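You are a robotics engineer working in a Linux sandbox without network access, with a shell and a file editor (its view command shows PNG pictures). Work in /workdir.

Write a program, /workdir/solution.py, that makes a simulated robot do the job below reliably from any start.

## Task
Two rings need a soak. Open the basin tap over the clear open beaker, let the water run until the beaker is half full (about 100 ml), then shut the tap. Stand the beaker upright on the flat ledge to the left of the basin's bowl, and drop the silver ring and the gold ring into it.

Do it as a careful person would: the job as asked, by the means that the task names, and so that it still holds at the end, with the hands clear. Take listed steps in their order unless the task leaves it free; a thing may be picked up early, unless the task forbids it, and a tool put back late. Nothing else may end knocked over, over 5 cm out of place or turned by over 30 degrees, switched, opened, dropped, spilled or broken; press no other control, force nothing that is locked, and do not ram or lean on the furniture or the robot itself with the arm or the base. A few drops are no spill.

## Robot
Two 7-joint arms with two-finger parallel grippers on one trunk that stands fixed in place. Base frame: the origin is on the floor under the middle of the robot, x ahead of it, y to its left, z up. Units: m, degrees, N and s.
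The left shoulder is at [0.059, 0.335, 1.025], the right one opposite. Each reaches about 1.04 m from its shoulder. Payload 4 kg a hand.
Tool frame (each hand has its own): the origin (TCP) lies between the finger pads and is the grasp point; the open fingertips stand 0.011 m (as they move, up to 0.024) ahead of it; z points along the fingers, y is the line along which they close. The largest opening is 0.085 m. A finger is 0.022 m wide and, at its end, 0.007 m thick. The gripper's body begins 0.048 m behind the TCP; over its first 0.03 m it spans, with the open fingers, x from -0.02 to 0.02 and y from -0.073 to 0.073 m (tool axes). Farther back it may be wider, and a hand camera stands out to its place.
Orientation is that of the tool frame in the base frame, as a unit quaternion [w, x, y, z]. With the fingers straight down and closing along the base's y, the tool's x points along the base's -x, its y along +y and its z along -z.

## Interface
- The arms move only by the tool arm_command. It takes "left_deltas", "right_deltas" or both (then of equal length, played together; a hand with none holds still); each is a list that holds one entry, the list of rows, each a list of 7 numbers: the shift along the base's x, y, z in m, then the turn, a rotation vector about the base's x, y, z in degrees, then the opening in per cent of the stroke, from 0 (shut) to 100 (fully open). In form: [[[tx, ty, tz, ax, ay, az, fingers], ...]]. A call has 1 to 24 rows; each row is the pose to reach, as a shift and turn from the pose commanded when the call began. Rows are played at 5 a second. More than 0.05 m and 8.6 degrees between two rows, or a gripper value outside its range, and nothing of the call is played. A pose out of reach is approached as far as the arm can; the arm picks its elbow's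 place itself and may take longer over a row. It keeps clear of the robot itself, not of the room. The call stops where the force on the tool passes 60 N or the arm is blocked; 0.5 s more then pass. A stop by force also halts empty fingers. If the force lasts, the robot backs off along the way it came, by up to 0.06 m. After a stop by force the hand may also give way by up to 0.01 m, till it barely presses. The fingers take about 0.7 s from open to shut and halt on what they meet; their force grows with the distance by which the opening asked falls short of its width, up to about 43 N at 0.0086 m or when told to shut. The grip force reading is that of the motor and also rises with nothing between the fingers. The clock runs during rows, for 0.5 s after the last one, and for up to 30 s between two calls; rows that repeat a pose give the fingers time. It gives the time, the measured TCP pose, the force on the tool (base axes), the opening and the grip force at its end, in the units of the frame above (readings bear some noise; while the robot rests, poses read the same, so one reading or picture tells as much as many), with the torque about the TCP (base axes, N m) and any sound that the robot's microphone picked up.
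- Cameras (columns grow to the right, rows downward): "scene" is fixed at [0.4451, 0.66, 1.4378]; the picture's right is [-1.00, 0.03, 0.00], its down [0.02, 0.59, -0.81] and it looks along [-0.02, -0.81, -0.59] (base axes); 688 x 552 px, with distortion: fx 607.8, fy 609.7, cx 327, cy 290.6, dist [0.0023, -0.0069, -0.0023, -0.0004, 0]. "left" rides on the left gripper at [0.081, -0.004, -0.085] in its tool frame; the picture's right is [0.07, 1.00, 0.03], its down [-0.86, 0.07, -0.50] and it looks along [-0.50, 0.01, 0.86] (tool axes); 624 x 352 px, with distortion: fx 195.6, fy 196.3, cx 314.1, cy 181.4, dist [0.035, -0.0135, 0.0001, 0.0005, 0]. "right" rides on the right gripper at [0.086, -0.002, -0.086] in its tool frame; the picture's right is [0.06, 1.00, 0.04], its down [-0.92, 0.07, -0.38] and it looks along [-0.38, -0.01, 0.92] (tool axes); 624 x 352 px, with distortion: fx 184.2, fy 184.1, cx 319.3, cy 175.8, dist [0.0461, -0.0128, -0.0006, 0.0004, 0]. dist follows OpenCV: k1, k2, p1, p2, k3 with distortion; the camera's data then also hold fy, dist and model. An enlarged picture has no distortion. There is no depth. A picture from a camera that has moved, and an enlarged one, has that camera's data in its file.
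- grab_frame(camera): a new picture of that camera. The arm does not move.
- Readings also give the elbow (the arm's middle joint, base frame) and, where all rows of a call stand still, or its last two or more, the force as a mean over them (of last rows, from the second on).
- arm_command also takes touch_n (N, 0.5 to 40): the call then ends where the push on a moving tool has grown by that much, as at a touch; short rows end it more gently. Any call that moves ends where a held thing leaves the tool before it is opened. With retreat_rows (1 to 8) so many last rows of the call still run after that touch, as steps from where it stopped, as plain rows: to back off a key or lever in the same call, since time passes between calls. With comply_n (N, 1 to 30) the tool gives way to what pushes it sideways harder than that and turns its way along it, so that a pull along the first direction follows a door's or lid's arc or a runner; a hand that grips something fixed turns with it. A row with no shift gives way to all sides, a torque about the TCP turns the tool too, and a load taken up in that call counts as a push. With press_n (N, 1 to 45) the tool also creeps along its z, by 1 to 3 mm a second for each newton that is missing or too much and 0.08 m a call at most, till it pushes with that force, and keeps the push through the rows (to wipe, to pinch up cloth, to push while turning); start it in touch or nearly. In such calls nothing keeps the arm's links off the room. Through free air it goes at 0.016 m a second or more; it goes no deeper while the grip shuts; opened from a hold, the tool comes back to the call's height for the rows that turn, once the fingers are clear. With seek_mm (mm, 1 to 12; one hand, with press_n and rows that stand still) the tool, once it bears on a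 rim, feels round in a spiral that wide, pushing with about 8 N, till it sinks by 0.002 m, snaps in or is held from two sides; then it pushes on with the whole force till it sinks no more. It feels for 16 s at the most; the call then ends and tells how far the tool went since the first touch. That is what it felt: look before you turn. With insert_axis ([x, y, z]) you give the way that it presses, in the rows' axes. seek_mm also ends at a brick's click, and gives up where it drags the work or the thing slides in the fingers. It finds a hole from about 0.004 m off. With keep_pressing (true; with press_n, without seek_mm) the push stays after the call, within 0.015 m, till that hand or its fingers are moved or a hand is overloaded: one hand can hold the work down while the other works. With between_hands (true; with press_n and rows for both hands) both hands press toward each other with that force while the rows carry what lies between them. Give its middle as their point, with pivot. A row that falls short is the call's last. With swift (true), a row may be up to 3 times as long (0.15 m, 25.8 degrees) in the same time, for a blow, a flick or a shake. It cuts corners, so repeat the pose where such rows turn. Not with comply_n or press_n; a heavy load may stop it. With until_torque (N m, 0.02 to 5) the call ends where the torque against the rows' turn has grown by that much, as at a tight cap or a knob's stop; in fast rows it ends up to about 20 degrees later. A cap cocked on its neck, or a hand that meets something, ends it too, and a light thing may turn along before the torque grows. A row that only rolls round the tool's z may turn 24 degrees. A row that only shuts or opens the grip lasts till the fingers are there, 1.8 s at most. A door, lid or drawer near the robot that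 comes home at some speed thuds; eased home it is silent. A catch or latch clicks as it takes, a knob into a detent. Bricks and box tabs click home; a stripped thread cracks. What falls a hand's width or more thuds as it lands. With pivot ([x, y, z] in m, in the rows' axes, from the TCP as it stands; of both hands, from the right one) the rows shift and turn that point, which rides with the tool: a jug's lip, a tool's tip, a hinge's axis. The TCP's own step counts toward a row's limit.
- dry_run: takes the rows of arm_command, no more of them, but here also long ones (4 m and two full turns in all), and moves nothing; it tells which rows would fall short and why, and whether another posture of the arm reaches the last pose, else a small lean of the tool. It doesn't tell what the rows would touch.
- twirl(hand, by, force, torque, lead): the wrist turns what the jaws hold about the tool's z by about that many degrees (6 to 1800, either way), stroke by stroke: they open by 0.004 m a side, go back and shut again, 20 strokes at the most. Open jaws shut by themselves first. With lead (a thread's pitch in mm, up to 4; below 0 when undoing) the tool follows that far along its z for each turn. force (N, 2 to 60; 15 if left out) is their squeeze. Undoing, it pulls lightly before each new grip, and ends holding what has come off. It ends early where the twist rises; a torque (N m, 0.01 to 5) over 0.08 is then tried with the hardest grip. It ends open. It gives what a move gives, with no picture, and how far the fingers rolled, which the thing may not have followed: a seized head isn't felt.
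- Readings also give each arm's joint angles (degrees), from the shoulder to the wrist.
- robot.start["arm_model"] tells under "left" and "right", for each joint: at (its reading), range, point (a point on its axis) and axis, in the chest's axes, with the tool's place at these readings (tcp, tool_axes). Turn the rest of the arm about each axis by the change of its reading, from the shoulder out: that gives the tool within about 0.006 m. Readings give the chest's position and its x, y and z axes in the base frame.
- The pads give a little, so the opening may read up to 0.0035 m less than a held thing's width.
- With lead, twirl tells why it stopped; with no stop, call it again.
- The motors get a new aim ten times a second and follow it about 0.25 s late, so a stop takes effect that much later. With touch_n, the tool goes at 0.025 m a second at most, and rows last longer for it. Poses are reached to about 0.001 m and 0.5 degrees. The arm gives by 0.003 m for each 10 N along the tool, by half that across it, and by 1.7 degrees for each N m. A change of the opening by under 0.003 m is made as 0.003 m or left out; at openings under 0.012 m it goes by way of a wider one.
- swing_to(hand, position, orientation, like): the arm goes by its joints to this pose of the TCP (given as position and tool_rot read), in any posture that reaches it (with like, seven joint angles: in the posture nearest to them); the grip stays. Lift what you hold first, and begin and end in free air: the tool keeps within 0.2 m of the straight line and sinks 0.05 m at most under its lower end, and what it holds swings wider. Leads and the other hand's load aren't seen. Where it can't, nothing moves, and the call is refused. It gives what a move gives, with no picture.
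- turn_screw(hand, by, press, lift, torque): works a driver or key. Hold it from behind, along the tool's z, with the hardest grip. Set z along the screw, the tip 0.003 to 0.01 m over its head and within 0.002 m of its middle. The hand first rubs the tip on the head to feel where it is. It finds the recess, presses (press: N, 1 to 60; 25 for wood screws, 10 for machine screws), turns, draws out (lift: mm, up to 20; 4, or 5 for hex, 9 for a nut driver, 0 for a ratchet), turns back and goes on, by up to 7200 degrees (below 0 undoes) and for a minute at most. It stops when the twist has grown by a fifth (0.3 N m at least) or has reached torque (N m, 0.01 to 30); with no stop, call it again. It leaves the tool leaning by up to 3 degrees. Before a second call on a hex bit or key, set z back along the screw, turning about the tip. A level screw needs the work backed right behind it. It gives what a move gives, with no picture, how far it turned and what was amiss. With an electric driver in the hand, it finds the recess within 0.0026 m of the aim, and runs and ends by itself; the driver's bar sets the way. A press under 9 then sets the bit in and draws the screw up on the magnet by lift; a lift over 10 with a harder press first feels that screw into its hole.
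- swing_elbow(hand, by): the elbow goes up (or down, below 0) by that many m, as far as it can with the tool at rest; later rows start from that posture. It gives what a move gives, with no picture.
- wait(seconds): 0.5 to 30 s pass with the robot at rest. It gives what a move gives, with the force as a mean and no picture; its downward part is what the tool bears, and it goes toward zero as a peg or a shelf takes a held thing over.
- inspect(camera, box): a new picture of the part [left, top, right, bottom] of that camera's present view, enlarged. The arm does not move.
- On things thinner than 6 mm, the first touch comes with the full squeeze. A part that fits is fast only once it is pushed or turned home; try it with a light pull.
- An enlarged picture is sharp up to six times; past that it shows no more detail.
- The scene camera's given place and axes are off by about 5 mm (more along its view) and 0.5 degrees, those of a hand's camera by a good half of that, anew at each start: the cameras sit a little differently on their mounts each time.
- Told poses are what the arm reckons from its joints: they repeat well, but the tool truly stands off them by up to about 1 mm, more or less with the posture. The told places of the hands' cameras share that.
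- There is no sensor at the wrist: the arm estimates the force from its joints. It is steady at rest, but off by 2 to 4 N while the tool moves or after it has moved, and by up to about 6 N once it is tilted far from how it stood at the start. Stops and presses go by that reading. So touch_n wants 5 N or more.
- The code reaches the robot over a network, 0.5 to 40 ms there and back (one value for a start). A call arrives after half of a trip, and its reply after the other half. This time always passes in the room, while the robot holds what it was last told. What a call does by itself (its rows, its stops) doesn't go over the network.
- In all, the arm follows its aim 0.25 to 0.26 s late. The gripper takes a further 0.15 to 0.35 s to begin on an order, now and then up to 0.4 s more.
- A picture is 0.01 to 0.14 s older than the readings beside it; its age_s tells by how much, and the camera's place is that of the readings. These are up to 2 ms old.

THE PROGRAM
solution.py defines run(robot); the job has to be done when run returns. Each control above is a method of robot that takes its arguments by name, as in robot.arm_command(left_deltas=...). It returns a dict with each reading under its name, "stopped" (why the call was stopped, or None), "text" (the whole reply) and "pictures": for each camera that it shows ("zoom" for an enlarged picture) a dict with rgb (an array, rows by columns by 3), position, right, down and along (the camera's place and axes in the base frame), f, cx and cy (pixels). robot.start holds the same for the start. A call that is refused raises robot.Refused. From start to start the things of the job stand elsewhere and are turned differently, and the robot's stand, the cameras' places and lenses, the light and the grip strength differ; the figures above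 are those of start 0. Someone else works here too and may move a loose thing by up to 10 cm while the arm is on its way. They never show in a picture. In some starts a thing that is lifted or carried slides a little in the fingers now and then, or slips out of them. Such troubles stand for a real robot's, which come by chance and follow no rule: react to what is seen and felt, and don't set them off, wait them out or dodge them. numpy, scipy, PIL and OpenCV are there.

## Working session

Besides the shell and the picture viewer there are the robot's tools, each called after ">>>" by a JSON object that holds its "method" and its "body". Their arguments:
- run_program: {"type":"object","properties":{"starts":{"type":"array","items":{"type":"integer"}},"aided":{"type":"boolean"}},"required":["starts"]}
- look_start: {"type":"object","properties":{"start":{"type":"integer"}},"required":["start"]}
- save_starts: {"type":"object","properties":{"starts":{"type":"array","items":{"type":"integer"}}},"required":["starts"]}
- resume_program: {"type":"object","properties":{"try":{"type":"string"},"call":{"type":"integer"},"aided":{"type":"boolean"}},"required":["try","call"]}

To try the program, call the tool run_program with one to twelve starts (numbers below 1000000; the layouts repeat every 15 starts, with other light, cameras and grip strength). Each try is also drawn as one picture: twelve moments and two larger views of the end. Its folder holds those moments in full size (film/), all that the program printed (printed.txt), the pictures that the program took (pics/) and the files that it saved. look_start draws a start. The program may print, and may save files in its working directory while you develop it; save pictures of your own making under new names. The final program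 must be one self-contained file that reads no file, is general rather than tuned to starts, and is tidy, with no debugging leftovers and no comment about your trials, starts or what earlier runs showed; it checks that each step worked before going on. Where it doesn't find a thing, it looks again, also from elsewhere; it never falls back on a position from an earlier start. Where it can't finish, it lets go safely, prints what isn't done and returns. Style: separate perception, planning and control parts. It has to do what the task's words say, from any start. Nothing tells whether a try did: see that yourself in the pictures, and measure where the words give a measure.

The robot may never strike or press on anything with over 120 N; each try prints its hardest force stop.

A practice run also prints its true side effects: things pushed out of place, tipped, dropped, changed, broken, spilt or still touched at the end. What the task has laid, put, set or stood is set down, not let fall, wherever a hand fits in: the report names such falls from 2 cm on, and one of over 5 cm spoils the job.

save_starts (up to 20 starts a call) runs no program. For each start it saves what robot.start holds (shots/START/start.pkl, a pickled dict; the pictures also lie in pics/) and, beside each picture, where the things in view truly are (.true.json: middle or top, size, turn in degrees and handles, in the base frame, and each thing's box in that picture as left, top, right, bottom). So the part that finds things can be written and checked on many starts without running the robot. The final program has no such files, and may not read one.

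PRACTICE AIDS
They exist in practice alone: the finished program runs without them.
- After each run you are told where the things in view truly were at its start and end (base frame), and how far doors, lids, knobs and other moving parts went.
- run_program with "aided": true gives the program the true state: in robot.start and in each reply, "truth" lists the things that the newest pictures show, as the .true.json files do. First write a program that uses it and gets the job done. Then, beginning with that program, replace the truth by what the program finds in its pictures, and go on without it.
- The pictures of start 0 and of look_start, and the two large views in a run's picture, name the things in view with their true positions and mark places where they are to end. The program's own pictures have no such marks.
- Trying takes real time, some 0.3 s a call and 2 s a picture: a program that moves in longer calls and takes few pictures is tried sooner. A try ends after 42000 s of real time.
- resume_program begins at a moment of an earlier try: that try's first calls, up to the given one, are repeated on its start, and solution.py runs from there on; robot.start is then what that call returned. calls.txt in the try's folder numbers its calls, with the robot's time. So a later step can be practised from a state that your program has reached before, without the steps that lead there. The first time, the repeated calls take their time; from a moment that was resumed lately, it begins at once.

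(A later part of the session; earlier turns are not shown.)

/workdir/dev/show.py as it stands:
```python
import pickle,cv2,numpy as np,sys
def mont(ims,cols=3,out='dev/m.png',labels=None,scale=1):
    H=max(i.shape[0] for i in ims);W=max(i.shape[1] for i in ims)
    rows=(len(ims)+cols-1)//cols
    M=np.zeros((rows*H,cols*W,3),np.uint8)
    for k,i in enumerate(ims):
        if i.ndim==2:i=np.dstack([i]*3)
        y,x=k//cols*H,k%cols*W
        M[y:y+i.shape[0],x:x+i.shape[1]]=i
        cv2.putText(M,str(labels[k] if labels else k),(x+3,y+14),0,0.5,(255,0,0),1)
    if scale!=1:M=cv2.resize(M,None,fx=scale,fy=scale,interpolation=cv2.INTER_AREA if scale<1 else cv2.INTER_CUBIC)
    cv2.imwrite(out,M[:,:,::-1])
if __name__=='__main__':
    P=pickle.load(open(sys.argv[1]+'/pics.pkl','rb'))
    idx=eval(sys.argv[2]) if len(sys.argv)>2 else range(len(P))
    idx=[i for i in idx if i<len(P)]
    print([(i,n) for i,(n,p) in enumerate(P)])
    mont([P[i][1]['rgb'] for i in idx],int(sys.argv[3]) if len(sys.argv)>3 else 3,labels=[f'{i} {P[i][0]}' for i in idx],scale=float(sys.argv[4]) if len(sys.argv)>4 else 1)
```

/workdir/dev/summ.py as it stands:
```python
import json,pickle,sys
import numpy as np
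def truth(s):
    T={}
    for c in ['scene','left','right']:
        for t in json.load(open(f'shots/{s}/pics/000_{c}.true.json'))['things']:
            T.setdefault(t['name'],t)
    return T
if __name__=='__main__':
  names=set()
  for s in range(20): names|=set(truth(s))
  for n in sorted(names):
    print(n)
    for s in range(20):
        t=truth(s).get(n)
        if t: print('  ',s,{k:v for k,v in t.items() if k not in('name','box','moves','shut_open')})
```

>>> {"method": "run_program", "body": {"starts": [1,2,3,4,5,6,7,9,11,12,13,19], "aided": true}}

```text
start 1: the program ran to its end; ended at 31 s after 19 calls; force stops 0; side effects: none; picture: runs/006_start1/film.png
truly, at the start (base frame, m): refill beaker middle [0.592, 0.13, 0.879], turned 11.0 degrees; basin left ledge top [0.592, 0.215, 0.839], turned -85.0 degrees; silver ring middle [0.555, 0.263, 0.843], turned -53.0 degrees; gold ring middle [0.638, 0.291, 0.843], turned -79.0 degrees
truly, at the end (base frame, m): refill beaker middle [0.592, 0.13, 0.879], turned 11.0 degrees; basin left ledge top [0.592, 0.215, 0.839], turned -85.0 degrees; silver ring middle [0.555, 0.263, 0.843], turned -53.0 degrees; gold ring middle [0.638, 0.291, 0.843], turned -79.0 degrees; basin tap middle [0.769, -0.157, 0.944], turned to -0.0 degrees (shut 0.0, open 28.0); soap dispenser middle [0.822, -0.322, 0.91], turned 156.0 degrees; basin tap heat control middle [0.802, -0.168, 0.925], turned to -24.0 degrees (shut -45.0, open 45.0); basin plug middle [0.805, -0.236, 0.85], turned -143.0 degrees; soap dispenser pump middle [0.826, -0.312, 1.001], slid to -0.0 (shut 0.0, open 0.013); tooth mug middle [0.765, -0.043, 0.892], turned -118.0 degrees; cotton bud middle [0.752, -0.481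, 0.886], turned -76.0 degrees; cotton bud middle [0.764, -0.478, 0.886], turned -76.0 degrees; cotton bud middle [0.745, -0.491, 0.886], turned -76.0 degrees; cotton bud middle [0.775, -0.483, 0.886], turned -76.0 degrees; cotton bud jar lid middle [0.762, -0.495, 0.935], turned -76.0 degrees; cotton bud jar middle [0.762, -0.495, 0.888], turned -76.0 degrees
truly, parts that move: basin tap turns from 0 (shut) to 28 (open) degrees: -0 at the start, -0 to -0 on the way, -0 at the end; basin tap heat control turns from -45 (shut) to 45 (open) degrees: -24 at the start, -24 to -24 on the way, -24 at the end; soap dispenser pump slides from 0 (shut) to 13 (open) mm: -0 at the start, -0 to -0 on the way, -0 at the end
left 10.0 [0.5455, 0.19, 1.0794] [1.9, -1.2, 0.5] None 0.0853 0.0 [ 27  11   6  93  12  54 -32] None []
left 10.9 [0.5662, 0.192, 1.0389] [1.2, 0.6, -0.1] None 0.0853 0.0 [ 26  15   6  96  12  47 -32] None []
right 22.6 [0.5574, -0.1704, 1.0991] [-0.6, 0.8, -1.6] None 0.0853 0.1 [ 16  13  31 113 100 -61 -64] None []
right 24.1 [0.5484, -0.0706, 0.949] [-1.3, 0.0, -2.3] None 0.0853 0.0 [ 17  37  22 122  75 -70 -29] None []
right 25.9 [0.6383, -0.1837, 0.9793] [-0.8, 0.9, -1.6] None 0.0853 0.1 [ 22  28  28 125  50 -48 -36] None []
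right 28.0 [0.6581, -0.2912, 0.9287] [-1.9, 0.7, -1.2] None 0.0853 0.1 [ -8  51  26 102  82 -85 -34] None []
left 31.0 [0.6721, -0.1251, 1.0253] [1.8, -0.8, 1.6] None 0.0853 0.0 [ 44  40   2  65  21  40 -36] None []

start 2: the program ran to its end; ended at 30 s after 19 calls; force stops 0; side effects: none; picture: runs/006_start2/film.png
truly, at the start (base frame, m): refill beaker middle [0.591, 0.173, 0.876], turned 178.0 degrees; basin left ledge top [0.549, 0.197, 0.836], turned -83.0 degrees; silver ring middle [0.494, 0.201, 0.84], turned 78.0 degrees; gold ring middle [0.594, 0.285, 0.84], turned -93.0 degrees; basin tap middle [0.735, -0.172, 0.941], turned to -0.0 degrees (shut 0.0, open 28.0); black tub lid middle [0.709, 0.133, 0.952], turned -92.0 degrees
truly, at the end (base frame, m): refill beaker middle [0.591, 0.173, 0.876], turned 178.0 degrees; basin left ledge top [0.549, 0.197, 0.836], turned -83.0 degrees; silver ring middle [0.494, 0.201, 0.84], turned 78.0 degrees; gold ring middle [0.594, 0.285, 0.84], turned -93.0 degrees; basin tap middle [0.735, -0.172, 0.941], turned to -0.0 degrees (shut 0.0, open 28.0); basin tap heat control middle [0.768, -0.182, 0.922], turned to -24.0 degrees (shut -45.0, open 45.0); soap dispenser middle [0.798, -0.331, 0.906], turned -165.0 degrees; basin plug middle [0.767, -0.239, 0.847], turned -56.0 degrees; soap dispenser pump middle [0.796, -0.32, 0.998], slid to -0.0 (shut 0.0, open 0.013); tooth mug middle [0.739, -0.063, 0.888], turned -63.0 degrees; cotton bud middle [0.76, -0.492, 0.882], turned -83.0 degrees; cotton bud middle [0.751, -0.501, 0.882], turned -83.0 degrees; cotton bud middle [0.772, -0.49, 0.882], turned -83.0 degrees; cotton bud middle [0.751, -0.514, 0.882], turned -83.0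 degrees; cotton bud jar lid middle [0.768, -0.508, 0.931], turned -83.0 degrees; cotton bud middle [0.782, -0.497, 0.882], turned -83.0 degrees
truly, parts that move: basin tap turns from 0 (shut) to 28 (open) degrees: -0 at the start, -0 to -0 on the way, -0 at the end; basin tap heat control turns from -45 (shut) to 45 (open) degrees: -24 at the start, -24 to -24 on the way, -24 at the end; soap dispenser pump slides from 0 (shut) to 13 (open) mm: -0 at the start, -0 to -0 on the way, -0 at the end
left 10.4 [0.504, 0.1705, 1.0754] [0.1, 0.1, -0.7] None 0.0853 0.0 [ 39   8  11  98  16  54 -42] None []
left 11.4 [0.5238, 0.1732, 1.0359] [-0.1, 1.0, -0.7] None 0.0853 0.0 [ 37  12  12 101  15  47 -41] None []
right 23.3 [0.5284, -0.1898, 1.0959] [-0.2, -0.9, 0.0] None 0.0853 0.1 [ -6  11  10 116 105 -62 -62] None []
right 24.8 [0.5157, -0.0899, 0.9453] [-1.2, -1.3, 0.2] None 0.0853 0.2 [ -2  34   2 125  80 -61 -22] None []
right 26.4 [0.6099, -0.1997, 0.976] [-0.6, -1.1, -1.3] None 0.0853 0.1 [  3  26   7 129  50 -45 -25] None []
right 27.8 [0.6329, -0.3078, 0.9266] [-1.1, -0.8, -1.1] None 0.0853 0.1 [-24  48   6 102  94 -74 -32] None []
left 30.3 [0.6404, -0.1412, 1.0218] [1.0, 1.3, -1.0] None 0.0853 0.1 [ 49  40   4  67  24  40 -43] None []

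start 3: the program ran to its end; ended at 31 s after 19 calls; force stops 0; side effects: none; picture: runs/006_start3/film.png
truly, at the start (base frame, m): refill beaker middle [0.547, 0.175, 0.864], turned -72.0 degrees; basin left ledge top [0.489, 0.267, 0.824], turned -85.0 degrees; silver ring middle [0.456, 0.341, 0.828], turned 2.0 degrees; gold ring middle [0.536, 0.281, 0.828], turned -139.0 degrees; basin tap middle [0.665, -0.106, 0.929], turned to -0.0 degrees (shut 0.0, open 28.0); soap dispenser pump middle [0.664, -0.304, 0.986], slid to -0.0 (shut 0.0, open 0.013); basin tap heat control middle [0.698, -0.117, 0.91], turned to -24.0 degrees (shut -45.0, open 45.0); tooth mug middle [0.649, 0.019, 0.876], turned -93.0 degrees
truly, at the end (base frame, m): refill beaker middle [0.547, 0.175, 0.864], turned -72.0 degrees; basin left ledge top [0.489, 0.267, 0.824], turned -85.0 degrees; silver ring middle [0.456, 0.341, 0.828], turned 2.0 degrees; gold ring middle [0.536, 0.281, 0.828], turned -139.0 degrees; basin tap middle [0.665, -0.106, 0.929], turned to -0.0 degrees (shut 0.0, open 28.0); soap dispenser middle [0.673, -0.311, 0.894], turned -130.0 degrees; soap dispenser pump middle [0.664, -0.304, 0.986], slid to -0.0 (shut 0.0, open 0.013); basin plug middle [0.682, -0.197, 0.835], turned -85.0 degrees; basin tap heat control middle [0.698, -0.117, 0.91], turned to -24.0 degrees (shut -45.0, open 45.0); tooth mug middle [0.649, 0.019, 0.876], turned -93.0 degrees; cotton bud jar lid middle [0.7, -0.446, 0.919], turned -121.0 degrees; cotton bud jar middle [0.7, -0.446, 0.873], turned -121.0 degrees; hair tie jar lid middle [0.66, -0.513, 0.919], turned -121.0 degrees; hair tie jar middle [0.66, -0.513, 0.873], turned -121.0 degrees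; bamboo tray middle [0.66, -0.513, 0.838], turned -121.0 degrees; black tub lid middle [0.647, 0.258, 0.94], turned -57.0 degrees
truly, parts that move: basin tap turns from 0 (shut) to 28 (open) degrees: -0 at the start, -0 to -0 on the way, -0 at the end; soap dispenser pump slides from 0 (shut) to 13 (open) mm: -0 at the start, -0 to -0 on the way, -0 at the end; basin tap heat control turns from -45 (shut) to 45 (open) degrees: -24 at the start, -24 to -24 on the way, -24 at the end
left 10.0 [0.4428, 0.2422, 1.0643] [2.3, -0.6, -0.9] None 0.0852 0.1 [-10  -3 -29 111  11  49 -30] None []
left 10.9 [0.463, 0.243, 1.024] [1.8, -0.9, -0.7] None 0.0852 0.1 [ -9   2 -30 114  17  42 -36] None []
right 22.6 [0.4543, -0.1185, 1.0841] [3.4, 1.1, -0.2] None 0.0852 0.1 [  6   0   8 131  95 -47 -60] None []
right 24.2 [0.4466, -0.0185, 0.9337] [3.2, -0.2, -0.2] None 0.0852 0.0 [ 12  33   0 139  56 -60  -7] None []
right 25.8 [0.5359, -0.132, 0.9639] [1.3, 0.4, -0.2] None 0.0852 0.1 [ 18  23   5 142  21 -48  -8] None []
right 27.5 [0.5548, -0.2408, 0.9141] [3.5, 1.4, 0.7] None 0.0852 0.0 [-20  44   6 124  83 -72 -14] None []
left 30.7 [0.5689, -0.073, 1.0103] [0.9, -0.3, -0.6] None 0.0852 0.0 [ 27  30 -30  91  60  39 -70] None []

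start 4: the program ran to its end; ended at 32 s after 19 calls; force stops 0; side effects: none; picture: runs/006_start4/film.png
truly, at the start (base frame, m): refill beaker middle [0.615, 0.176, 0.869], turned 51.0 degrees; basin left ledge top [0.577, 0.248, 0.829], turned -86.0 degrees; silver ring middle [0.555, 0.35, 0.833], turned 16.0 degrees; gold ring middle [0.65, 0.287, 0.833], turned 57.0 degrees; basin tap middle [0.742, -0.13, 0.934], turned to -0.0 degrees (shut 0.0, open 28.0)
truly, at the end (base frame, m): refill beaker middle [0.615, 0.176, 0.869], turned 51.0 degrees; basin left ledge top [0.577, 0.248, 0.829], turned -86.0 degrees; silver ring middle [0.555, 0.35, 0.833], turned 16.0 degrees; gold ring middle [0.65, 0.287, 0.833], turned 57.0 degrees; basin tap middle [0.742, -0.13, 0.934], turned to -0.0 degrees (shut 0.0, open 28.0); soap dispenser middle [0.754, -0.329, 0.899], turned -177.0 degrees; soap dispenser pump middle [0.754, -0.318, 0.991], slid to -0.0 (shut 0.0, open 0.013); basin plug middle [0.754, -0.214, 0.84], turned -132.0 degrees; basin tap heat control middle [0.774, -0.142, 0.915], turned to -24.0 degrees (shut -45.0, open 45.0); tooth mug middle [0.764, -0.026, 0.881], turned -40.0 degrees; cotton bud middle [0.727, -0.45, 0.875], turned -81.0 degrees; cotton bud middle [0.739, -0.448, 0.875], turned -81.0 degrees; cotton bud middle [0.719, -0.459, 0.875], turned -81.0 degrees; cotton bud jar lid middle [0.736, -0.465, 0.924], turned -81.0 degrees; cotton bud middle [0.75, -0.454, 0.875], turned -81.0 degrees; cotton bud middle [0.719, -0.471, 0.875], turned -81.0 degrees
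truly, parts that move: basin tap turns from 0 (shut) to 28 (open) degrees: -0 at the start, -0 to -0 on the way, -0 at the end; basin tap heat control turns from -45 (shut) to 45 (open) degrees: -24 at the start, -24 to -24 on the way, -24 at the end; soap dispenser pump slides from 0 (shut) to 13 (open) mm: -0 at the start, -0 to -0 on the way, -0 at the end
left 9.6 [0.5307, 0.2241, 1.0689] [0.6, 0.0, 0.0] None 0.0851 0.0 [ 20   8   2  99  12  51 -28] None []
left 10.5 [0.5501, 0.2252, 1.0288] [0.8, 0.3, 1.1] None 0.0851 0.1 [ 17  12  -1 101  13  44 -30] None []
right 22.3 [0.5361, -0.1375, 1.0892] [0.5, 0.7, 0.9] None 0.0851 0.1 [ 14  10  21 119  97 -52 -62] None []
right 24.6 [0.5285, -0.0371, 0.9398] [0.3, 0.6, -0.5] None 0.0851 0.0 [ 17  36  14 125  68 -63 -24] None []
right 27.0 [0.6173, -0.1508, 0.9684] [-1.8, -0.4, 0.5] None 0.0851 0.0 [ 24  28  21 129  37 -45 -26] None []
right 28.7 [0.6345, -0.2604, 0.9185] [-0.2, 0.5, -0.7] None 0.0851 0.0 [-16  47  10 109  84 -72 -26] None []
left 31.8 [0.6506, -0.0936, 1.0149] [0.7, 0.3, 1.9] None 0.0851 0.0 [ 40  36  -2  76  27  34 -40] None []

start 5: the program ran to its end; ended at 31 s after 19 calls; force stops 0; side effects: none; picture: runs/006_start5/film.png
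truly, at the start (base frame, m): refill beaker middle [0.581, 0.052, 0.865], turned -150.0 degrees; basin left ledge top [0.622, 0.111, 0.825], turned -95.0 degrees; silver ring middle [0.558, 0.183, 0.829], turned 109.0 degrees; gold ring middle [0.684, 0.183, 0.829], turned -144.0 degrees; black tub lid middle [0.758, 0.042, 0.941], turned -84.0 degrees
truly, at the end (base frame, m): refill beaker middle [0.581, 0.052, 0.865], turned -150.0 degrees; basin left ledge top [0.622, 0.111, 0.825], turned -95.0 degrees; silver ring middle [0.558, 0.183, 0.829], turned 109.0 degrees; gold ring middle [0.684, 0.183, 0.829], turned -144.0 degrees; basin tap middle [0.726, -0.289, 0.93], turned to -0.0 degrees (shut 0.0, open 28.0); basin plug middle [0.734, -0.358, 0.836], turned -114.0 degrees; basin tap heat control middle [0.755, -0.306, 0.911], turned to -24.0 degrees (shut -45.0, open 45.0); soap dispenser middle [0.715, -0.528, 0.895], turned -113.0 degrees; soap dispenser pump middle [0.704, -0.524, 0.987], slid to -0.0 (shut 0.0, open 0.013); tooth mug middle [0.752, -0.147, 0.877], turned -61.0 degrees; cotton bud middle [0.681, -0.607, 0.871], turned -95.0 degrees; cotton bud middle [0.671, -0.614, 0.871], turned -95.0 degrees; cotton bud middle [0.668, -0.626, 0.871], turned -95.0 degrees; cotton bud jar lid middle [0.685, -0.624, 0.92], turned -95.0 degrees; cotton bud jar middle [0.686, -0.624, 0.874], turned -95.0 degrees; hair tie jar lid middle [0.678, -0.702, 0.92], turned -95.0 degrees
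truly, parts that move: basin tap turns from 0 (shut) to 28 (open) degrees: -0 at the start, -0 to -0 on the way, -0 at the end; basin tap heat control turns from -45 (shut) to 45 (open) degrees: -24 at the start, -24 to -24 on the way, -24 at the end; soap dispenser pump slides from 0 (shut) to 13 (open) mm: -0 at the start, -0 to -0 on the way, -0 at the end
left 10.1 [0.5726, 0.0938, 1.0653] [1.4, 0.2, -1.7] None 0.0853 0.1 [ 31  19   0  85  13  54 -31] None []
left 11.0 [0.592, 0.0926, 1.0247] [1.6, 0.7, 0.7] None 0.0853 0.0 [ 30  23   1  87  14  48 -32] None []
right 23.4 [0.5214, -0.2627, 1.0845] [1.4, 1.0, 0.5] None 0.0853 0.1 [-13   8  13 123 102 -59 -58] None []
right 24.9 [0.5301, -0.1634, 0.9345] [0.3, 1.2, 0.8] None 0.0853 0.1 [ -8  34   5 131  74 -63 -16] None []
right 26.5 [0.5985, -0.2899, 0.9653] [1.2, -1.4, 0.4] None 0.0853 0.1 [ -3  25  11 135  43 -48 -20] None []
right 28.1 [0.5985, -0.3998, 0.9143] [0.4, 0.4, 2.0] None 0.0853 0.0 [-33  48  10 110  90 -76 -24] None []
left 30.5 [0.6417, -0.2387, 1.0101] [1.4, 0.0, -1.8] None 0.0853 0.0 [ 48  49  -2  52  21  44 -31] None []

start 6: the program ran to its end; ended at 32 s after 19 calls; force stops 0; side effects: none; picture: runs/006_start6/film.png
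truly, at the start (base frame, m): refill beaker middle [0.613, 0.032, 0.867], turned -58.0 degrees; basin left ledge top [0.597, 0.11, 0.827], turned -94.0 degrees; silver ring middle [0.53, 0.168, 0.831], turned 10.0 degrees; gold ring middle [0.609, 0.195, 0.831], turned -86.0 degrees; basin tap middle [0.708, -0.287, 0.932], turned to -0.0 degrees (shut 0.0, open 28.0); black tub lid middle [0.745, 0.056, 0.943], turned -85.0 degrees; basin tap heat control middle [0.738, -0.303, 0.913], turned to -24.0 degrees (shut -45.0, open 45.0); ribbed black tub middle [0.745, 0.056, 0.882], turned -85.0 degrees; tooth mug middle [0.736, -0.139, 0.88], turned -81.0 degrees; hanging caddy middle [0.8, 0.35, 1.211], turned -94.0 degrees; soap dispenser pump middle [0.729, -0.46, 0.989], slid to -0.0 (shut 0.0, open 0.013)
truly, at the end (base frame, m): refill beaker middle [0.613, 0.032, 0.867], turned -58.0 degrees; basin left ledge top [0.597, 0.11, 0.827], turned -94.0 degrees; silver ring middle [0.53, 0.168, 0.831], turned 10.0 degrees; gold ring middle [0.609, 0.195, 0.831], turned -86.0 degrees; basin tap middle [0.708, -0.287, 0.932], turned to -0.0 degrees (shut 0.0, open 28.0); basin plug middle [0.716, -0.357, 0.838], turned -54.0 degrees; basin tap heat control middle [0.738, -0.303, 0.913], turned to -24.0 degrees (shut -45.0, open 45.0); soap dispenser middle [0.735, -0.47, 0.898], turned -149.0 degrees; soap dispenser pump middle [0.729, -0.46, 0.989], slid to -0.0 (shut 0.0, open 0.013); tooth mug middle [0.736, -0.139, 0.88], turned -81.0 degrees; cotton bud middle [0.669, -0.606, 0.874], turned -94.0 degrees; cotton bud middle [0.659, -0.613, 0.874], turned -94.0 degrees; cotton bud middle [0.681, -0.607, 0.874], turned -94.0 degrees; cotton bud middle [0.656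, -0.625, 0.874], turned -94.0 degrees; cotton bud jar lid middle [0.674, -0.623, 0.923], turned -94.0 degrees; cotton bud middle [0.69, -0.615, 0.874], turned -94.0 degrees
truly, parts that move: basin tap turns from 0 (shut) to 28 (open) degrees: -0 at the start, -0 to -0 on the way, -0 at the end; basin tap heat control turns from -45 (shut) to 45 (open) degrees: -24 at the start, -24 to -24 on the way, -24 at the end; soap dispenser pump slides from 0 (shut) to 13 (open) mm: -0 at the start, -0 to -0 on the way, -0 at the end
left 9.8 [0.5475, 0.0921, 1.0665] [-0.4, 0.3, 0.9] None 0.0853 0.1 [ 34  17   2  88  14  54 -34] None []
left 10.8 [0.5678, 0.0916, 1.0276] [-1.1, 0.8, 0.1] None 0.0853 0.0 [ 32  20   2  90  14  48 -34] None []
right 23.5 [0.5025, -0.2658, 1.0873] [-1.0, -0.9, 0.9] None 0.0853 0.0 [-14   6  14 124 104 -60 -59] None []
right 25.2 [0.5097, -0.1656, 0.9368] [-1.7, -0.8, 0.2] None 0.0853 0.1 [ -4  34  12 134  76 -67 -15] None []
right 27.0 [0.5807, -0.2917, 0.9676] [-1.7, 1.6, 0.8] None 0.0853 0.0 [ -1  24  15 138  47 -51 -21] None []
right 28.7 [0.5825, -0.4016, 0.9167] [-0.7, 0.5, 0.5] None 0.0853 0.2 [-34  47  11 111  92 -78 -24] None []
left 31.9 [0.6221, -0.2382, 1.0132] [-1.1, 1.3, 0.7] None 0.0853 0.0 [ 50  46  -1  55  22  43 -34] None []

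start 7: the program ran to its end; ended at 31 s after 19 calls; force stops 0; side effects: none; picture: runs/006_start7/film.png
truly, at the start (base frame, m): refill beaker middle [0.53, 0.013, 0.865], turned 119.0 degrees; basin left ledge top [0.572, 0.12, 0.825], turned -93.0 degrees; silver ring middle [0.498, 0.099, 0.829], turned 106.0 degrees; gold ring middle [0.552, 0.154, 0.829], turned 65.0 degrees; basin tap middle [0.69, -0.275, 0.93], turned to -0.0 degrees (shut 0.0, open 28.0); basin tap heat control middle [0.721, -0.291, 0.911], turned to -24.0 degrees (shut -45.0, open 45.0); soap dispenser pump middle [0.723, -0.428, 0.987], slid to -0.0 (shut 0.0, open 0.013); black tub lid middle [0.703, -0.04, 0.941], turned -64.0 degrees
truly, at the end (base frame, m): refill beaker middle [0.53, 0.013, 0.865], turned 119.0 degrees; basin left ledge top [0.572, 0.12, 0.825], turned -93.0 degrees; silver ring middle [0.498, 0.099, 0.829], turned 106.0 degrees; gold ring middle [0.552, 0.154, 0.829], turned 65.0 degrees; basin tap middle [0.69, -0.275, 0.93], turned to -0.0 degrees (shut 0.0, open 28.0); basin plug middle [0.698, -0.349, 0.836], turned -137.0 degrees; basin tap heat control middle [0.721, -0.291, 0.911], turned to -24.0 degrees (shut -45.0, open 45.0); soap dispenser middle [0.728, -0.438, 0.896], turned -152.0 degrees; soap dispenser pump middle [0.723, -0.428, 0.987], slid to -0.0 (shut 0.0, open 0.013); tooth mug middle [0.737, -0.203, 0.878], turned -94.0 degrees; black tub lid middle [0.703, -0.04, 0.941], turned -64.0 degrees; cotton bud middle [0.669, -0.6, 0.872], turned -104.0 degrees; cotton bud middle [0.68, -0.594, 0.872], turned -104.0 degrees; cotton bud middle [0.664, -0.611, 0.872], turned -104.0 degrees; cotton bud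 middle [0.692, -0.597, 0.872], turned -104.0 degrees; cotton bud jar lid middle [0.682, -0.612, 0.921], turned -104.0 degrees
truly, parts that move: basin tap turns from 0 (shut) to 28 (open) degrees: -0 at the start, -0 to -0 on the way, -0 at the end; basin tap heat control turns from -45 (shut) to 45 (open) degrees: -24 at the start, -24 to -24 on the way, -24 at the end; soap dispenser pump slides from 0 (shut) to 13 (open) mm: -0 at the start, -0 to -0 on the way, -0 at the end
left 10.1 [0.5227, 0.1016, 1.0649] [-2.0, 1.8, -0.1] None 0.0853 0.2 [ 37  13   5  93  14  52 -36] None []
left 11.0 [0.5429, 0.1012, 1.0247] [-1.6, 2.7, 0.3] None 0.0853 0.2 [ 36  17   5  95  14  46 -36] None []
right 23.1 [0.484, -0.2566, 1.0853] [-0.8, 3.1, 0.9] None 0.0853 0.1 [-20   4   7 126 105 -60 -58] None []
right 24.8 [0.4893, -0.1571, 0.9346] [-0.4, 2.2, 1.3] None 0.0853 0.1 [ -9  33   5 137  74 -65 -11] None []
right 26.5 [0.5626, -0.2812, 0.9656] [-0.5, 2.8, 1.8] None 0.0853 0.0 [ -5  23  10 140  44 -52 -17] None []
right 28.8 [0.5673, -0.3906, 0.9156] [-1.4, 2.4, 0.6] None 0.0853 0.1 [-34  46  10 114  93 -78 -21] None []
left 31.3 [0.6026, -0.229, 1.0099] [-1.5, 3.2, -0.7] None 0.0853 0.0 [ 53  44   2  61  23  40 -38] None []

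start 9: the program ran to its end; ended at 32 s after 19 calls; force stops 0; side effects: none; picture: runs/006_start9/film.png
truly, at the start (base frame, m): refill beaker middle [0.52, 0.127, 0.861], turned 21.0 degrees; basin left ledge top [0.523, 0.198, 0.821], turned -84.0 degrees; silver ring middle [0.473, 0.285, 0.825], turned -167.0 degrees; gold ring middle [0.526, 0.248, 0.825], turned -135.0 degrees; hanging caddy middle [0.68, 0.471, 1.204], turned -84.0 degrees; black tub lid middle [0.673, 0.179, 0.937], turned -39.0 degrees; ribbed black tub middle [0.673, 0.179, 0.875], turned -39.0 degrees; basin tap middle [0.705, -0.173, 0.926], turned to -0.0 degrees (shut 0.0, open 28.0)
truly, at the end (base frame, m): refill beaker middle [0.52, 0.127, 0.861], turned 21.0 degrees; basin left ledge top [0.523, 0.198, 0.821], turned -84.0 degrees; silver ring middle [0.473, 0.285, 0.825], turned -167.0 degrees; gold ring middle [0.526, 0.248, 0.825], turned -135.0 degrees; basin tap middle [0.705, -0.173, 0.926], turned to -0.0 degrees (shut 0.0, open 28.0); basin tap heat control middle [0.738, -0.183, 0.907], turned to -24.0 degrees (shut -45.0, open 45.0); basin plug middle [0.74, -0.252, 0.832], turned -48.0 degrees; soap dispenser middle [0.74, -0.41, 0.891], turned -157.0 degrees; soap dispenser pump middle [0.735, -0.399, 0.983], slid to -0.0 (shut 0.0, open 0.013); tooth mug middle [0.739, -0.091, 0.873], turned -29.0 degrees; cotton bud middle [0.725, -0.493, 0.867], turned -84.0 degrees; cotton bud middle [0.716, -0.502, 0.867], turned -84.0 degrees; cotton bud middle [0.716, -0.515, 0.867], turned -84.0 degrees; cotton bud jar lid middle [0.733, -0.51, 0.916], turned -84.0 degrees; cotton bud jar middle [0.733, -0.51, 0.87], turned -84.0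 degrees; hair tie jar lid middle [0.741, -0.587, 0.916], turned -84.0 degrees
truly, parts that move: basin tap turns from 0 (shut) to 28 (open) degrees: -0 at the start, -0 to -0 on the way, -0 at the end; basin tap heat control turns from -45 (shut) to 45 (open) degrees: -24 at the start, -24 to -24 on the way, -24 at the end; soap dispenser pump slides from 0 (shut) to 13 (open) mm: -0 at the start, -0 to -0 on the way, -0 at the end
left 10.0 [0.4773, 0.1721, 1.061] [-1.8, -0.3, -1.5] None 0.0852 0.0 [ 45   5  16 104  16  52 -43] None []
left 10.9 [0.497, 0.175, 1.0206] [-0.6, 0.2, -1.2] None 0.0852 0.0 [ 43   9  16 107  15  44 -42] None []
right 22.3 [0.495, -0.1879, 1.0809] [-0.9, 1.4, -0.4] None 0.0852 0.2 [-10   8   6 123 104 -59 -58] None []
right 24.5 [0.4846, -0.0887, 0.9309] [-1.1, -1.6, 0.1] None 0.0852 0.1 [ -2  35   1 132  75 -62 -13] None []
right 26.2 [0.5766, -0.1996, 0.9619] [-0.5, 1.4, -0.7] None 0.0852 0.1 [  2  26   6 136  44 -49 -17] None []
right 28.6 [0.5987, -0.307, 0.9117] [0.1, -0.7, -0.2] None 0.0852 0.1 [-27  48   5 109  93 -74 -24] None []
left 31.7 [0.6083, -0.1409, 1.006] [-0.6, -0.5, -2.9] None 0.0852 0.1 [ 53  37   8  75  25  35 -46] None []

start 11: the program ran to its end; ended at 31 s after 19 calls; force stops 0; side effects: none; picture: runs/006_start11/film.png
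truly, at the start (base frame, m): refill beaker middle [0.626, 0.125, 0.875], turned -104.0 degrees; basin left ledge top [0.592, 0.147, 0.835], turned -97.0 degrees; silver ring middle [0.603, 0.256, 0.839], turned -89.0 degrees; gold ring middle [0.648, 0.222, 0.839], turned -72.0 degrees; basin tap middle [0.688, -0.255, 0.94], turned to -0.0 degrees (shut 0.0, open 28.0)
truly, at the end (base frame, m): refill beaker middle [0.626, 0.125, 0.875], turned -104.0 degrees; basin left ledge top [0.592, 0.147, 0.835], turned -97.0 degrees; silver ring middle [0.603, 0.256, 0.839], turned -89.0 degrees; gold ring middle [0.648, 0.222, 0.839], turned -72.0 degrees; basin tap middle [0.688, -0.255, 0.94], turned to -0.0 degrees (shut 0.0, open 28.0); soap dispenser middle [0.654, -0.458, 0.905], turned 174.0 degrees; soap dispenser pump middle [0.655, -0.447, 0.997], slid to -0.0 (shut 0.0, open 0.013); basin tap heat control middle [0.718, -0.272, 0.921], turned to -24.0 degrees (shut -45.0, open 45.0); basin plug middle [0.708, -0.334, 0.846], turned -106.0 degrees; tooth mug middle [0.745, -0.12, 0.887], turned -84.0 degrees; cotton bud middle [0.637, -0.572, 0.881], turned -97.0 degrees; cotton bud middle [0.626, -0.579, 0.881], turned -97.0 degrees; cotton bud middle [0.649, -0.573, 0.881], turned -97.0 degrees; cotton bud middle [0.623, -0.591, 0.881], turned -97.0 degrees; cotton bud jar lid middle [0.641, -0.589, 0.93], turned -97.0 degrees; cotton bud middle [0.657, -0.582, 0.881], turned -97.0 degrees
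truly, parts that move: basin tap turns from 0 (shut) to 28 (open) degrees: -0 at the start, -0 to -0 on the way, -0 at the end; basin tap heat control turns from -45 (shut) to 45 (open) degrees: -24 at the start, -24 to -24 on the way, -24 at the end; soap dispenser pump slides from 0 (shut) to 13 (open) mm: -0 at the start, -0 to -0 on the way, -0 at the end
left 9.4 [0.5419, 0.1319, 1.075] [-0.8, -0.3, -0.7] None 0.0851 0.1 [ 26  13  -1  92  11  52 -25] None []
left 10.3 [0.5616, 0.1304, 1.0345] [-1.0, -1.0, 0.9] None 0.0851 0.0 [ 26  17  -1  94  12  46 -26] None []
right 22.9 [0.4781, -0.2227, 1.0952] [-1.3, 1.7, -2.1] None 0.0851 0.0 [-22  -1  -3 130 100 -51 -62] None []
right 24.7 [0.4901, -0.1237, 0.9444] [-2.2, 2.3, 0.6] None 0.0851 0.1 [-10  31  -8 140  59 -57  -6] None []
right 26.2 [0.5548, -0.2533, 0.9754] [-1.8, 3.3, -0.8] None 0.0851 0.0 [ -5  20  -3 143  24 -46  -7] None []
right 28.7 [0.5516, -0.3615, 0.9248] [-1.7, 2.0, 0.5] None 0.0851 0.0 [-39  42   1 123  88 -70 -15] None []
left 31.0 [0.5988, -0.2027, 1.0201] [-0.1, -1.1, 0.7] None 0.0851 0.0 [ 48  39  -3  68  23  37 -32] None []

start 12: the program ran to its end; ended at 29 s after 19 calls; force stops 0; side effects: none; picture: runs/006_start12/film.png
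truly, at the start (base frame, m): refill beaker middle [0.546, 0.13, 0.86], turned 75.0 degrees; basin left ledge top [0.581, 0.233, 0.82], turned -86.0 degrees; silver ring middle [0.508, 0.294, 0.824], turned 157.0 degrees; gold ring middle [0.65, 0.279, 0.824], turned -41.0 degrees; basin tap middle [0.751, -0.143, 0.925], turned to -0.0 degrees (shut 0.0, open 28.0); hanging caddy middle [0.746, 0.501, 1.203], turned -86.0 degrees; soap dispenser pump middle [0.752, -0.345, 0.982], slid to -0.0 (shut 0.0, open 0.013); basin tap heat control middle [0.783, -0.154, 0.906], turned to -24.0 degrees (shut -45.0, open 45.0); black tub lid middle [0.733, 0.116, 0.936], turned -53.0 degrees; tooth mug middle [0.787, -0.049, 0.873], turned -82.0 degrees; basin plug middle [0.769, -0.214, 0.831], turned -95.0 degrees; ribbed black tub middle [0.733, 0.116, 0.874], turned -53.0 degrees; soap dispenser middle [0.758, -0.354, 0.891], turned -149.0 degrees
truly, at the end (base frame, m): refill beaker middle [0.546, 0.13, 0.86], turned 75.0 degrees; basin left ledge top [0.581, 0.233, 0.82], turned -86.0 degrees; silver ring middle [0.508, 0.294, 0.824], turned 157.0 degrees; gold ring middle [0.65, 0.279, 0.824], turned -41.0 degrees; basin tap middle [0.751, -0.143, 0.925], turned to -0.0 degrees (shut 0.0, open 28.0); soap dispenser middle [0.758, -0.354, 0.891], turned -149.0 degrees; soap dispenser pump middle [0.752, -0.345, 0.982], slid to -0.0 (shut 0.0, open 0.013); basin plug middle [0.769, -0.214, 0.831], turned -95.0 degrees; basin tap heat control middle [0.783, -0.154, 0.906], turned to -24.0 degrees (shut -45.0, open 45.0); tooth mug middle [0.787, -0.049, 0.873], turned -82.0 degrees; cotton bud middle [0.76, -0.464, 0.867], turned -86.0 degrees; cotton bud middle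 [0.751, -0.473, 0.867], turned -86.0 degrees; cotton bud middle [0.773, -0.463, 0.867], turned -86.0 degrees; cotton bud middle [0.75, -0.485, 0.867], turned -86.0 degrees; cotton bud jar lid middle [0.768, -0.481, 0.916], turned -86.0 degrees; cotton bud middle [0.783, -0.47, 0.867], turned -86.0 degrees
truly, parts that move: basin tap turns from 0 (shut) to 28 (open) degrees: -0 at the start, -0 to -0 on the way, -0 at the end; soap dispenser pump slides from 0 (shut) to 13 (open) mm: -0 at the start, -0 to -0 on the way, -0 at the end; basin tap heat control turns from -45 (shut) to 45 (open) degrees: -24 at the start, -24 to -24 on the way, -24 at the end
left 9.4 [0.5346, 0.2084, 1.06] [-1.0, -0.5, -0.8] None 0.0853 0.0 [ 29  10  10  99  11  49 -29] None []
left 10.4 [0.5546, 0.2103, 1.02] [0.4, -0.5, 0.3] None 0.0853 0.0 [ 28  14  10 101  10  42 -28] None []
right 21.5 [0.5399, -0.152, 1.0798] [-1.4, -1.1, 1.0] None 0.0853 0.0 [ 10  12  20 119  97 -55 -60] None []
right 23.2 [0.5324, -0.0525, 0.9295] [-0.5, -1.3, 0.8] None 0.0853 0.1 [ 13  38  13 125  69 -64 -21] None []
right 24.9 [0.6205, -0.1665, 0.9597] [-1.4, -0.8, 1.7] None 0.0853 0.1 [ 19  29  18 129  39 -47 -24] None []
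right 26.4 [0.6382, -0.2752, 0.91] [-0.6, -0.3, 0.9] None 0.0853 0.1 [-16  49  12 107  84 -75 -27] None []
left 28.8 [0.6545, -0.1094, 1.005] [0.5, -2.0, 0.1] None 0.0853 0.1 [ 46  38   6  73  19  33 -35] None []

start 13: the program ran to its end; ended at 31 s after 19 calls; force stops 0; side effects: none; picture: runs/006_start13/film.png
truly, at the start (base frame, m): refill beaker middle [0.604, -0.001, 0.875], turned -64.0 degrees; basin left ledge top [0.616, 0.092, 0.835], turned -96.0 degrees; silver ring middle [0.574, 0.083, 0.839], turned 43.0 degrees; gold ring middle [0.63, 0.189, 0.839], turned -117.0 degrees; black tub lid middle [0.735, -0.07, 0.951], turned -119.0 degrees; hanging caddy middle [0.827, 0.325, 1.219], turned -96.0 degrees; ribbed black tub middle [0.735, -0.07, 0.89], turned -119.0 degrees
truly, at the end (base frame, m): refill beaker middle [0.604, -0.001, 0.875], turned -64.0 degrees; basin left ledge top [0.616, 0.092, 0.835], turned -96.0 degrees; silver ring middle [0.574, 0.083, 0.839], turned 43.0 degrees; gold ring middle [0.63, 0.189, 0.839], turned -117.0 degrees; basin tap middle [0.714, -0.309, 0.94], turned to -0.0 degrees (shut 0.0, open 28.0); basin tap heat control middle [0.743, -0.326, 0.921], turned to -24.0 degrees (shut -45.0, open 45.0); basin plug middle [0.726, -0.389, 0.846], turned -49.0 degrees; soap dispenser middle [0.717, -0.53, 0.906], turned 179.0 degrees; tooth mug middle [0.738, -0.223, 0.888], turned -96.0 degrees; soap dispenser pump middle [0.717, -0.519, 0.997], slid to -0.0 (shut 0.0, open 0.013); black tub lid middle [0.735, -0.07, 0.951], turned -119.0 degrees; cotton bud middle [0.686, -0.624, 0.882], turned -100.0 degrees; cotton bud middle [0.675, -0.63, 0.882], turned -100.0 degrees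; cotton bud middle [0.698, -0.626, 0.882], turned -100.0 degrees; cotton bud middle [0.671, -0.642, 0.882], turned -100.0 degrees; cotton bud jar lid middle [0.689, -0.641, 0.931], turned -100.0 degrees
truly, parts that move: basin tap turns from 0 (shut) to 28 (open) degrees: -0 at the start, -0 to -0 on the way, -0 at the end; basin tap heat control turns from -45 (shut) to 45 (open) degrees: -24 at the start, -24 to -24 on the way, -24 at the end; soap dispenser pump slides from 0 (shut) to 13 (open) mm: -0 at the start, -0 to -0 on the way, -0 at the end
left 9.7 [0.5664, 0.0766, 1.0748] [-1.2, -0.9, 0.2] None 0.0853 0.0 [ 30  19  -3  83  14  56 -32] None []
left 10.6 [0.586, 0.0745, 1.0353] [-0.4, 0.1, 0.0] None 0.0853 0.1 [ 29  23  -3  85  15  50 -33] None []
right 23.1 [0.5086, -0.2797, 1.0955] [-0.7, 0.3, 0.3] None 0.0853 0.0 [ -4   5  26 123 105 -62 -61] None []
right 24.6 [0.5188, -0.1801, 0.9448] [0.7, -1.6, -0.1] None 0.0853 0.1 [ -2  33  18 134  76 -70 -18] None []
right 26.3 [0.5863, -0.3082, 0.9751] [-0.2, 1.9, -0.8] None 0.0853 0.0 [  4  24  23 136  50 -52 -26] None []
right 27.7 [0.5839, -0.4187, 0.925] [-0.4, -0.1, -2.1] None 0.0853 0.1 [-32  47  17 110  91 -82 -25] None []
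left 30.9 [0.6289, -0.2569, 1.0214] [0.4, 0.5, 1.3] None 0.0853 0.0 [ 49  49  -5  49  24  46 -32] None []

start 19: the program ran to its end; ended at 26 s after 19 calls; force stops 0; side effects: none; picture: runs/006_start19/film.png
truly, at the start (base frame, m): refill beaker middle [0.615, 0.176, 0.869], turned 51.0 degrees; basin left ledge top [0.577, 0.248, 0.829], turned -86.0 degrees; silver ring middle [0.555, 0.35, 0.833], turned 16.0 degrees; gold ring middle [0.65, 0.287, 0.833], turned 57.0 degrees; hanging caddy middle [0.746, 0.514, 1.212], turned -86.0 degrees; basin tap middle [0.742, -0.13, 0.934], turned to -0.0 degrees (shut 0.0, open 28.0); basin tap heat control middle [0.774, -0.142, 0.915], turned to -24.0 degrees (shut -45.0, open 45.0); tooth mug middle [0.764, -0.026, 0.881], turned -40.0 degrees; soap dispenser pump middle [0.754, -0.318, 0.991], slid to -0.0 (shut 0.0, open 0.013); black tub lid middle [0.738, 0.141, 0.945], turned -114.0 degrees; basin plug middle [0.754, -0.214, 0.84], turned -132.0 degrees; ribbed black tub middle [0.738, 0.141, 0.883], turned -114.0 degrees; soap dispenser middle [0.754, -0.329, 0.899], turned -177.0 degrees
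truly, at the end (base frame, m): refill beaker middle [0.615, 0.176, 0.869], turned 51.0 degrees; basin left ledge top [0.577, 0.248, 0.829], turned -86.0 degrees; silver ring middle [0.555, 0.35, 0.833], turned 16.0 degrees; gold ring middle [0.65, 0.287, 0.833], turned 57.0 degrees; basin tap middle [0.742, -0.13, 0.934], turned to -0.0 degrees (shut 0.0, open 28.0); soap dispenser middle [0.754, -0.329, 0.899], turned -177.0 degrees; soap dispenser pump middle [0.754, -0.318, 0.991], slid to -0.0 (shut 0.0, open 0.013); basin plug middle [0.754, -0.214, 0.84], turned -132.0 degrees; basin tap heat control middle [0.774, -0.142, 0.915], turned to -24.0 degrees (shut -45.0, open 45.0); tooth mug middle [0.764, -0.026, 0.881], turned -40.0 degrees; cotton bud middle [0.727, -0.45, 0.875], turned -81.0 degrees; cotton bud middle [0.739, -0.448, 0.875], turned -81.0 degrees; cotton bud middle [0.719, -0.459, 0.875], turned -81.0 degrees; cotton bud jar lid middle [0.736, -0.465, 0.924], turned -81.0 degrees; cotton bud middle [0.75, -0.454, 0.875], turned -81.0 degrees; cotton bud middle [0.719, -0.471, 0.875], turned -81.0 degrees
truly, parts that move: basin tap turns from 0 (shut) to 28 (open) degrees: -0 at the start, -0 to -0 on the way, -0 at the end; basin tap heat control turns from -45 (shut) to 45 (open) degrees: -24 at the start, -24 to -24 on the way, -24 at the end; soap dispenser pump slides from 0 (shut) to 13 (open) mm: -0 at the start, -0 to -0 on the way, -0 at the end
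left 6.6 [0.5305, 0.2233, 1.0689] [-0.4, -0.2, 1.4] None 0.0853 0.0 [ 18   8   0  99  12  50 -28] None []
left 7.5 [0.5511, 0.2254, 1.0288] [-1.0, -1.6, -0.5] None 0.0853 0.1 [ 18  12   0 101  13  44 -29] None []
right 18.6 [0.5359, -0.1367, 1.0894] [-0.5, 1.1, 1.9] None 0.0853 0.1 [ 12  10  20 119  96 -52 -62] None []
right 20.1 [0.5288, -0.0365, 0.9382] [0.4, 1.0, 1.5] None 0.0853 0.1 [ 17  36  14 126  67 -64 -23] None []
right 21.8 [0.6165, -0.151, 0.9687] [-1.2, 2.1, 1.1] None 0.0853 0.1 [ 24  28  20 129  37 -45 -26] None []
right 23.3 [0.634, -0.2597, 0.9193] [0.0, 1.7, 2.4] None 0.0853 0.0 [-16  47  10 109  84 -73 -26] None []
left 26.4 [0.6504, -0.0934, 1.0151] [-1.8, -0.2, 0.0] None 0.0853 0.1 [ 40  36  -1  76  27  33 -39] None []
```

```bash
cd /workdir && cat > dev/gt.py <<'E'
import sys;sys.path.insert(0,'/workdir/dev')
import numpy as np
from summ import truth
TAP={0:(0.715,-0.265),1:(0.802,-0.168),2:(0.768,-0.182),3:(0.698,-0.117),4:(0.774,-0.142),5:(0.755,-0.306),6:(0.738,-0.303),7:(0.721,-0.291),8:(0.757,-0.21),9:(0.738,-0.183),10:(0.729,-0.248),11:(0.718,-0.272),12:(0.783,-0.154),13:(0.743,-0.326),14:(0.755,-0.161)}
TUB={0:(0.706,0.027),2:(0.709,0.133),3:(0.647,0.258),4:(0.738,0.141),5:(0.758,0.042),6:(0.745,0.056),7:(0.703,-0.04),9:(0.673,0.179),12:(0.733,0.116),13:(0.735,-0.07)}
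def gt(s):
    s%=15;T=truth(s);L=np.array(T['basin left ledge']['top']);O=np.array([*TAP[s],L[2]])
    d=O-L;yaw=np.degrees(np.arctan2(d[1],d[0])-np.arctan2(-0.4015,0.1715))
    foot=lambda n:np.array([*T[n]['centre'][:2],L[2]])
    return dict(O=O,yaw=yaw,ledge=L,beaker=foot('refill beaker'),silver=foot('silver ring'),gold=foot('gold ring'),tub=np.array([*TUB.get(s,(np.nan,np.nan)),L[2]]))
if __name__=='__main__':
    for s in range(15): print(s,round(gt(s)['yaw'],2),truth(s)['basin left ledge']['yaw']+90,end=' | ')
E
python3 dev/gt.py; cat > dev/v.py <<'E'
import sys;sys.path.insert(0,'dev')
from show import *
ims=[];lab=[]
for s,idx in [(1,[0,1,2]),(5,[1,4,7]),(6,[4,9,11]),(12,[1,5,11])]:
    P=pickle.load(open(f'runs/006_start{s}/pics.pkl','rb'))
    for i in idx: ims.append(P[i][1]['rgb']);lab.append(f'{s}:{i} {P[i][0]}')
mont(ims,3,labels=lab,scale=0.85)
E
python3 dev/v.py
```

```text
0 -3.62 -4.0 | 1 5.61 5.0 | 2 6.89 7.0 | 3 5.43 5.0 | 4 3.67 4.0 | 5 -5.44 -5.0 | 6 -4.28 -4.0 | 7 -3.2 -3.0 | 8 0.09 0.0 | 9 6.31 6.0 | 10 -3.57 -4.0 | 11 -6.39 -7.0 | 12 4.43 4.0 | 13 -6.23 -6.0 | 14 5.72 6.0 | 
```

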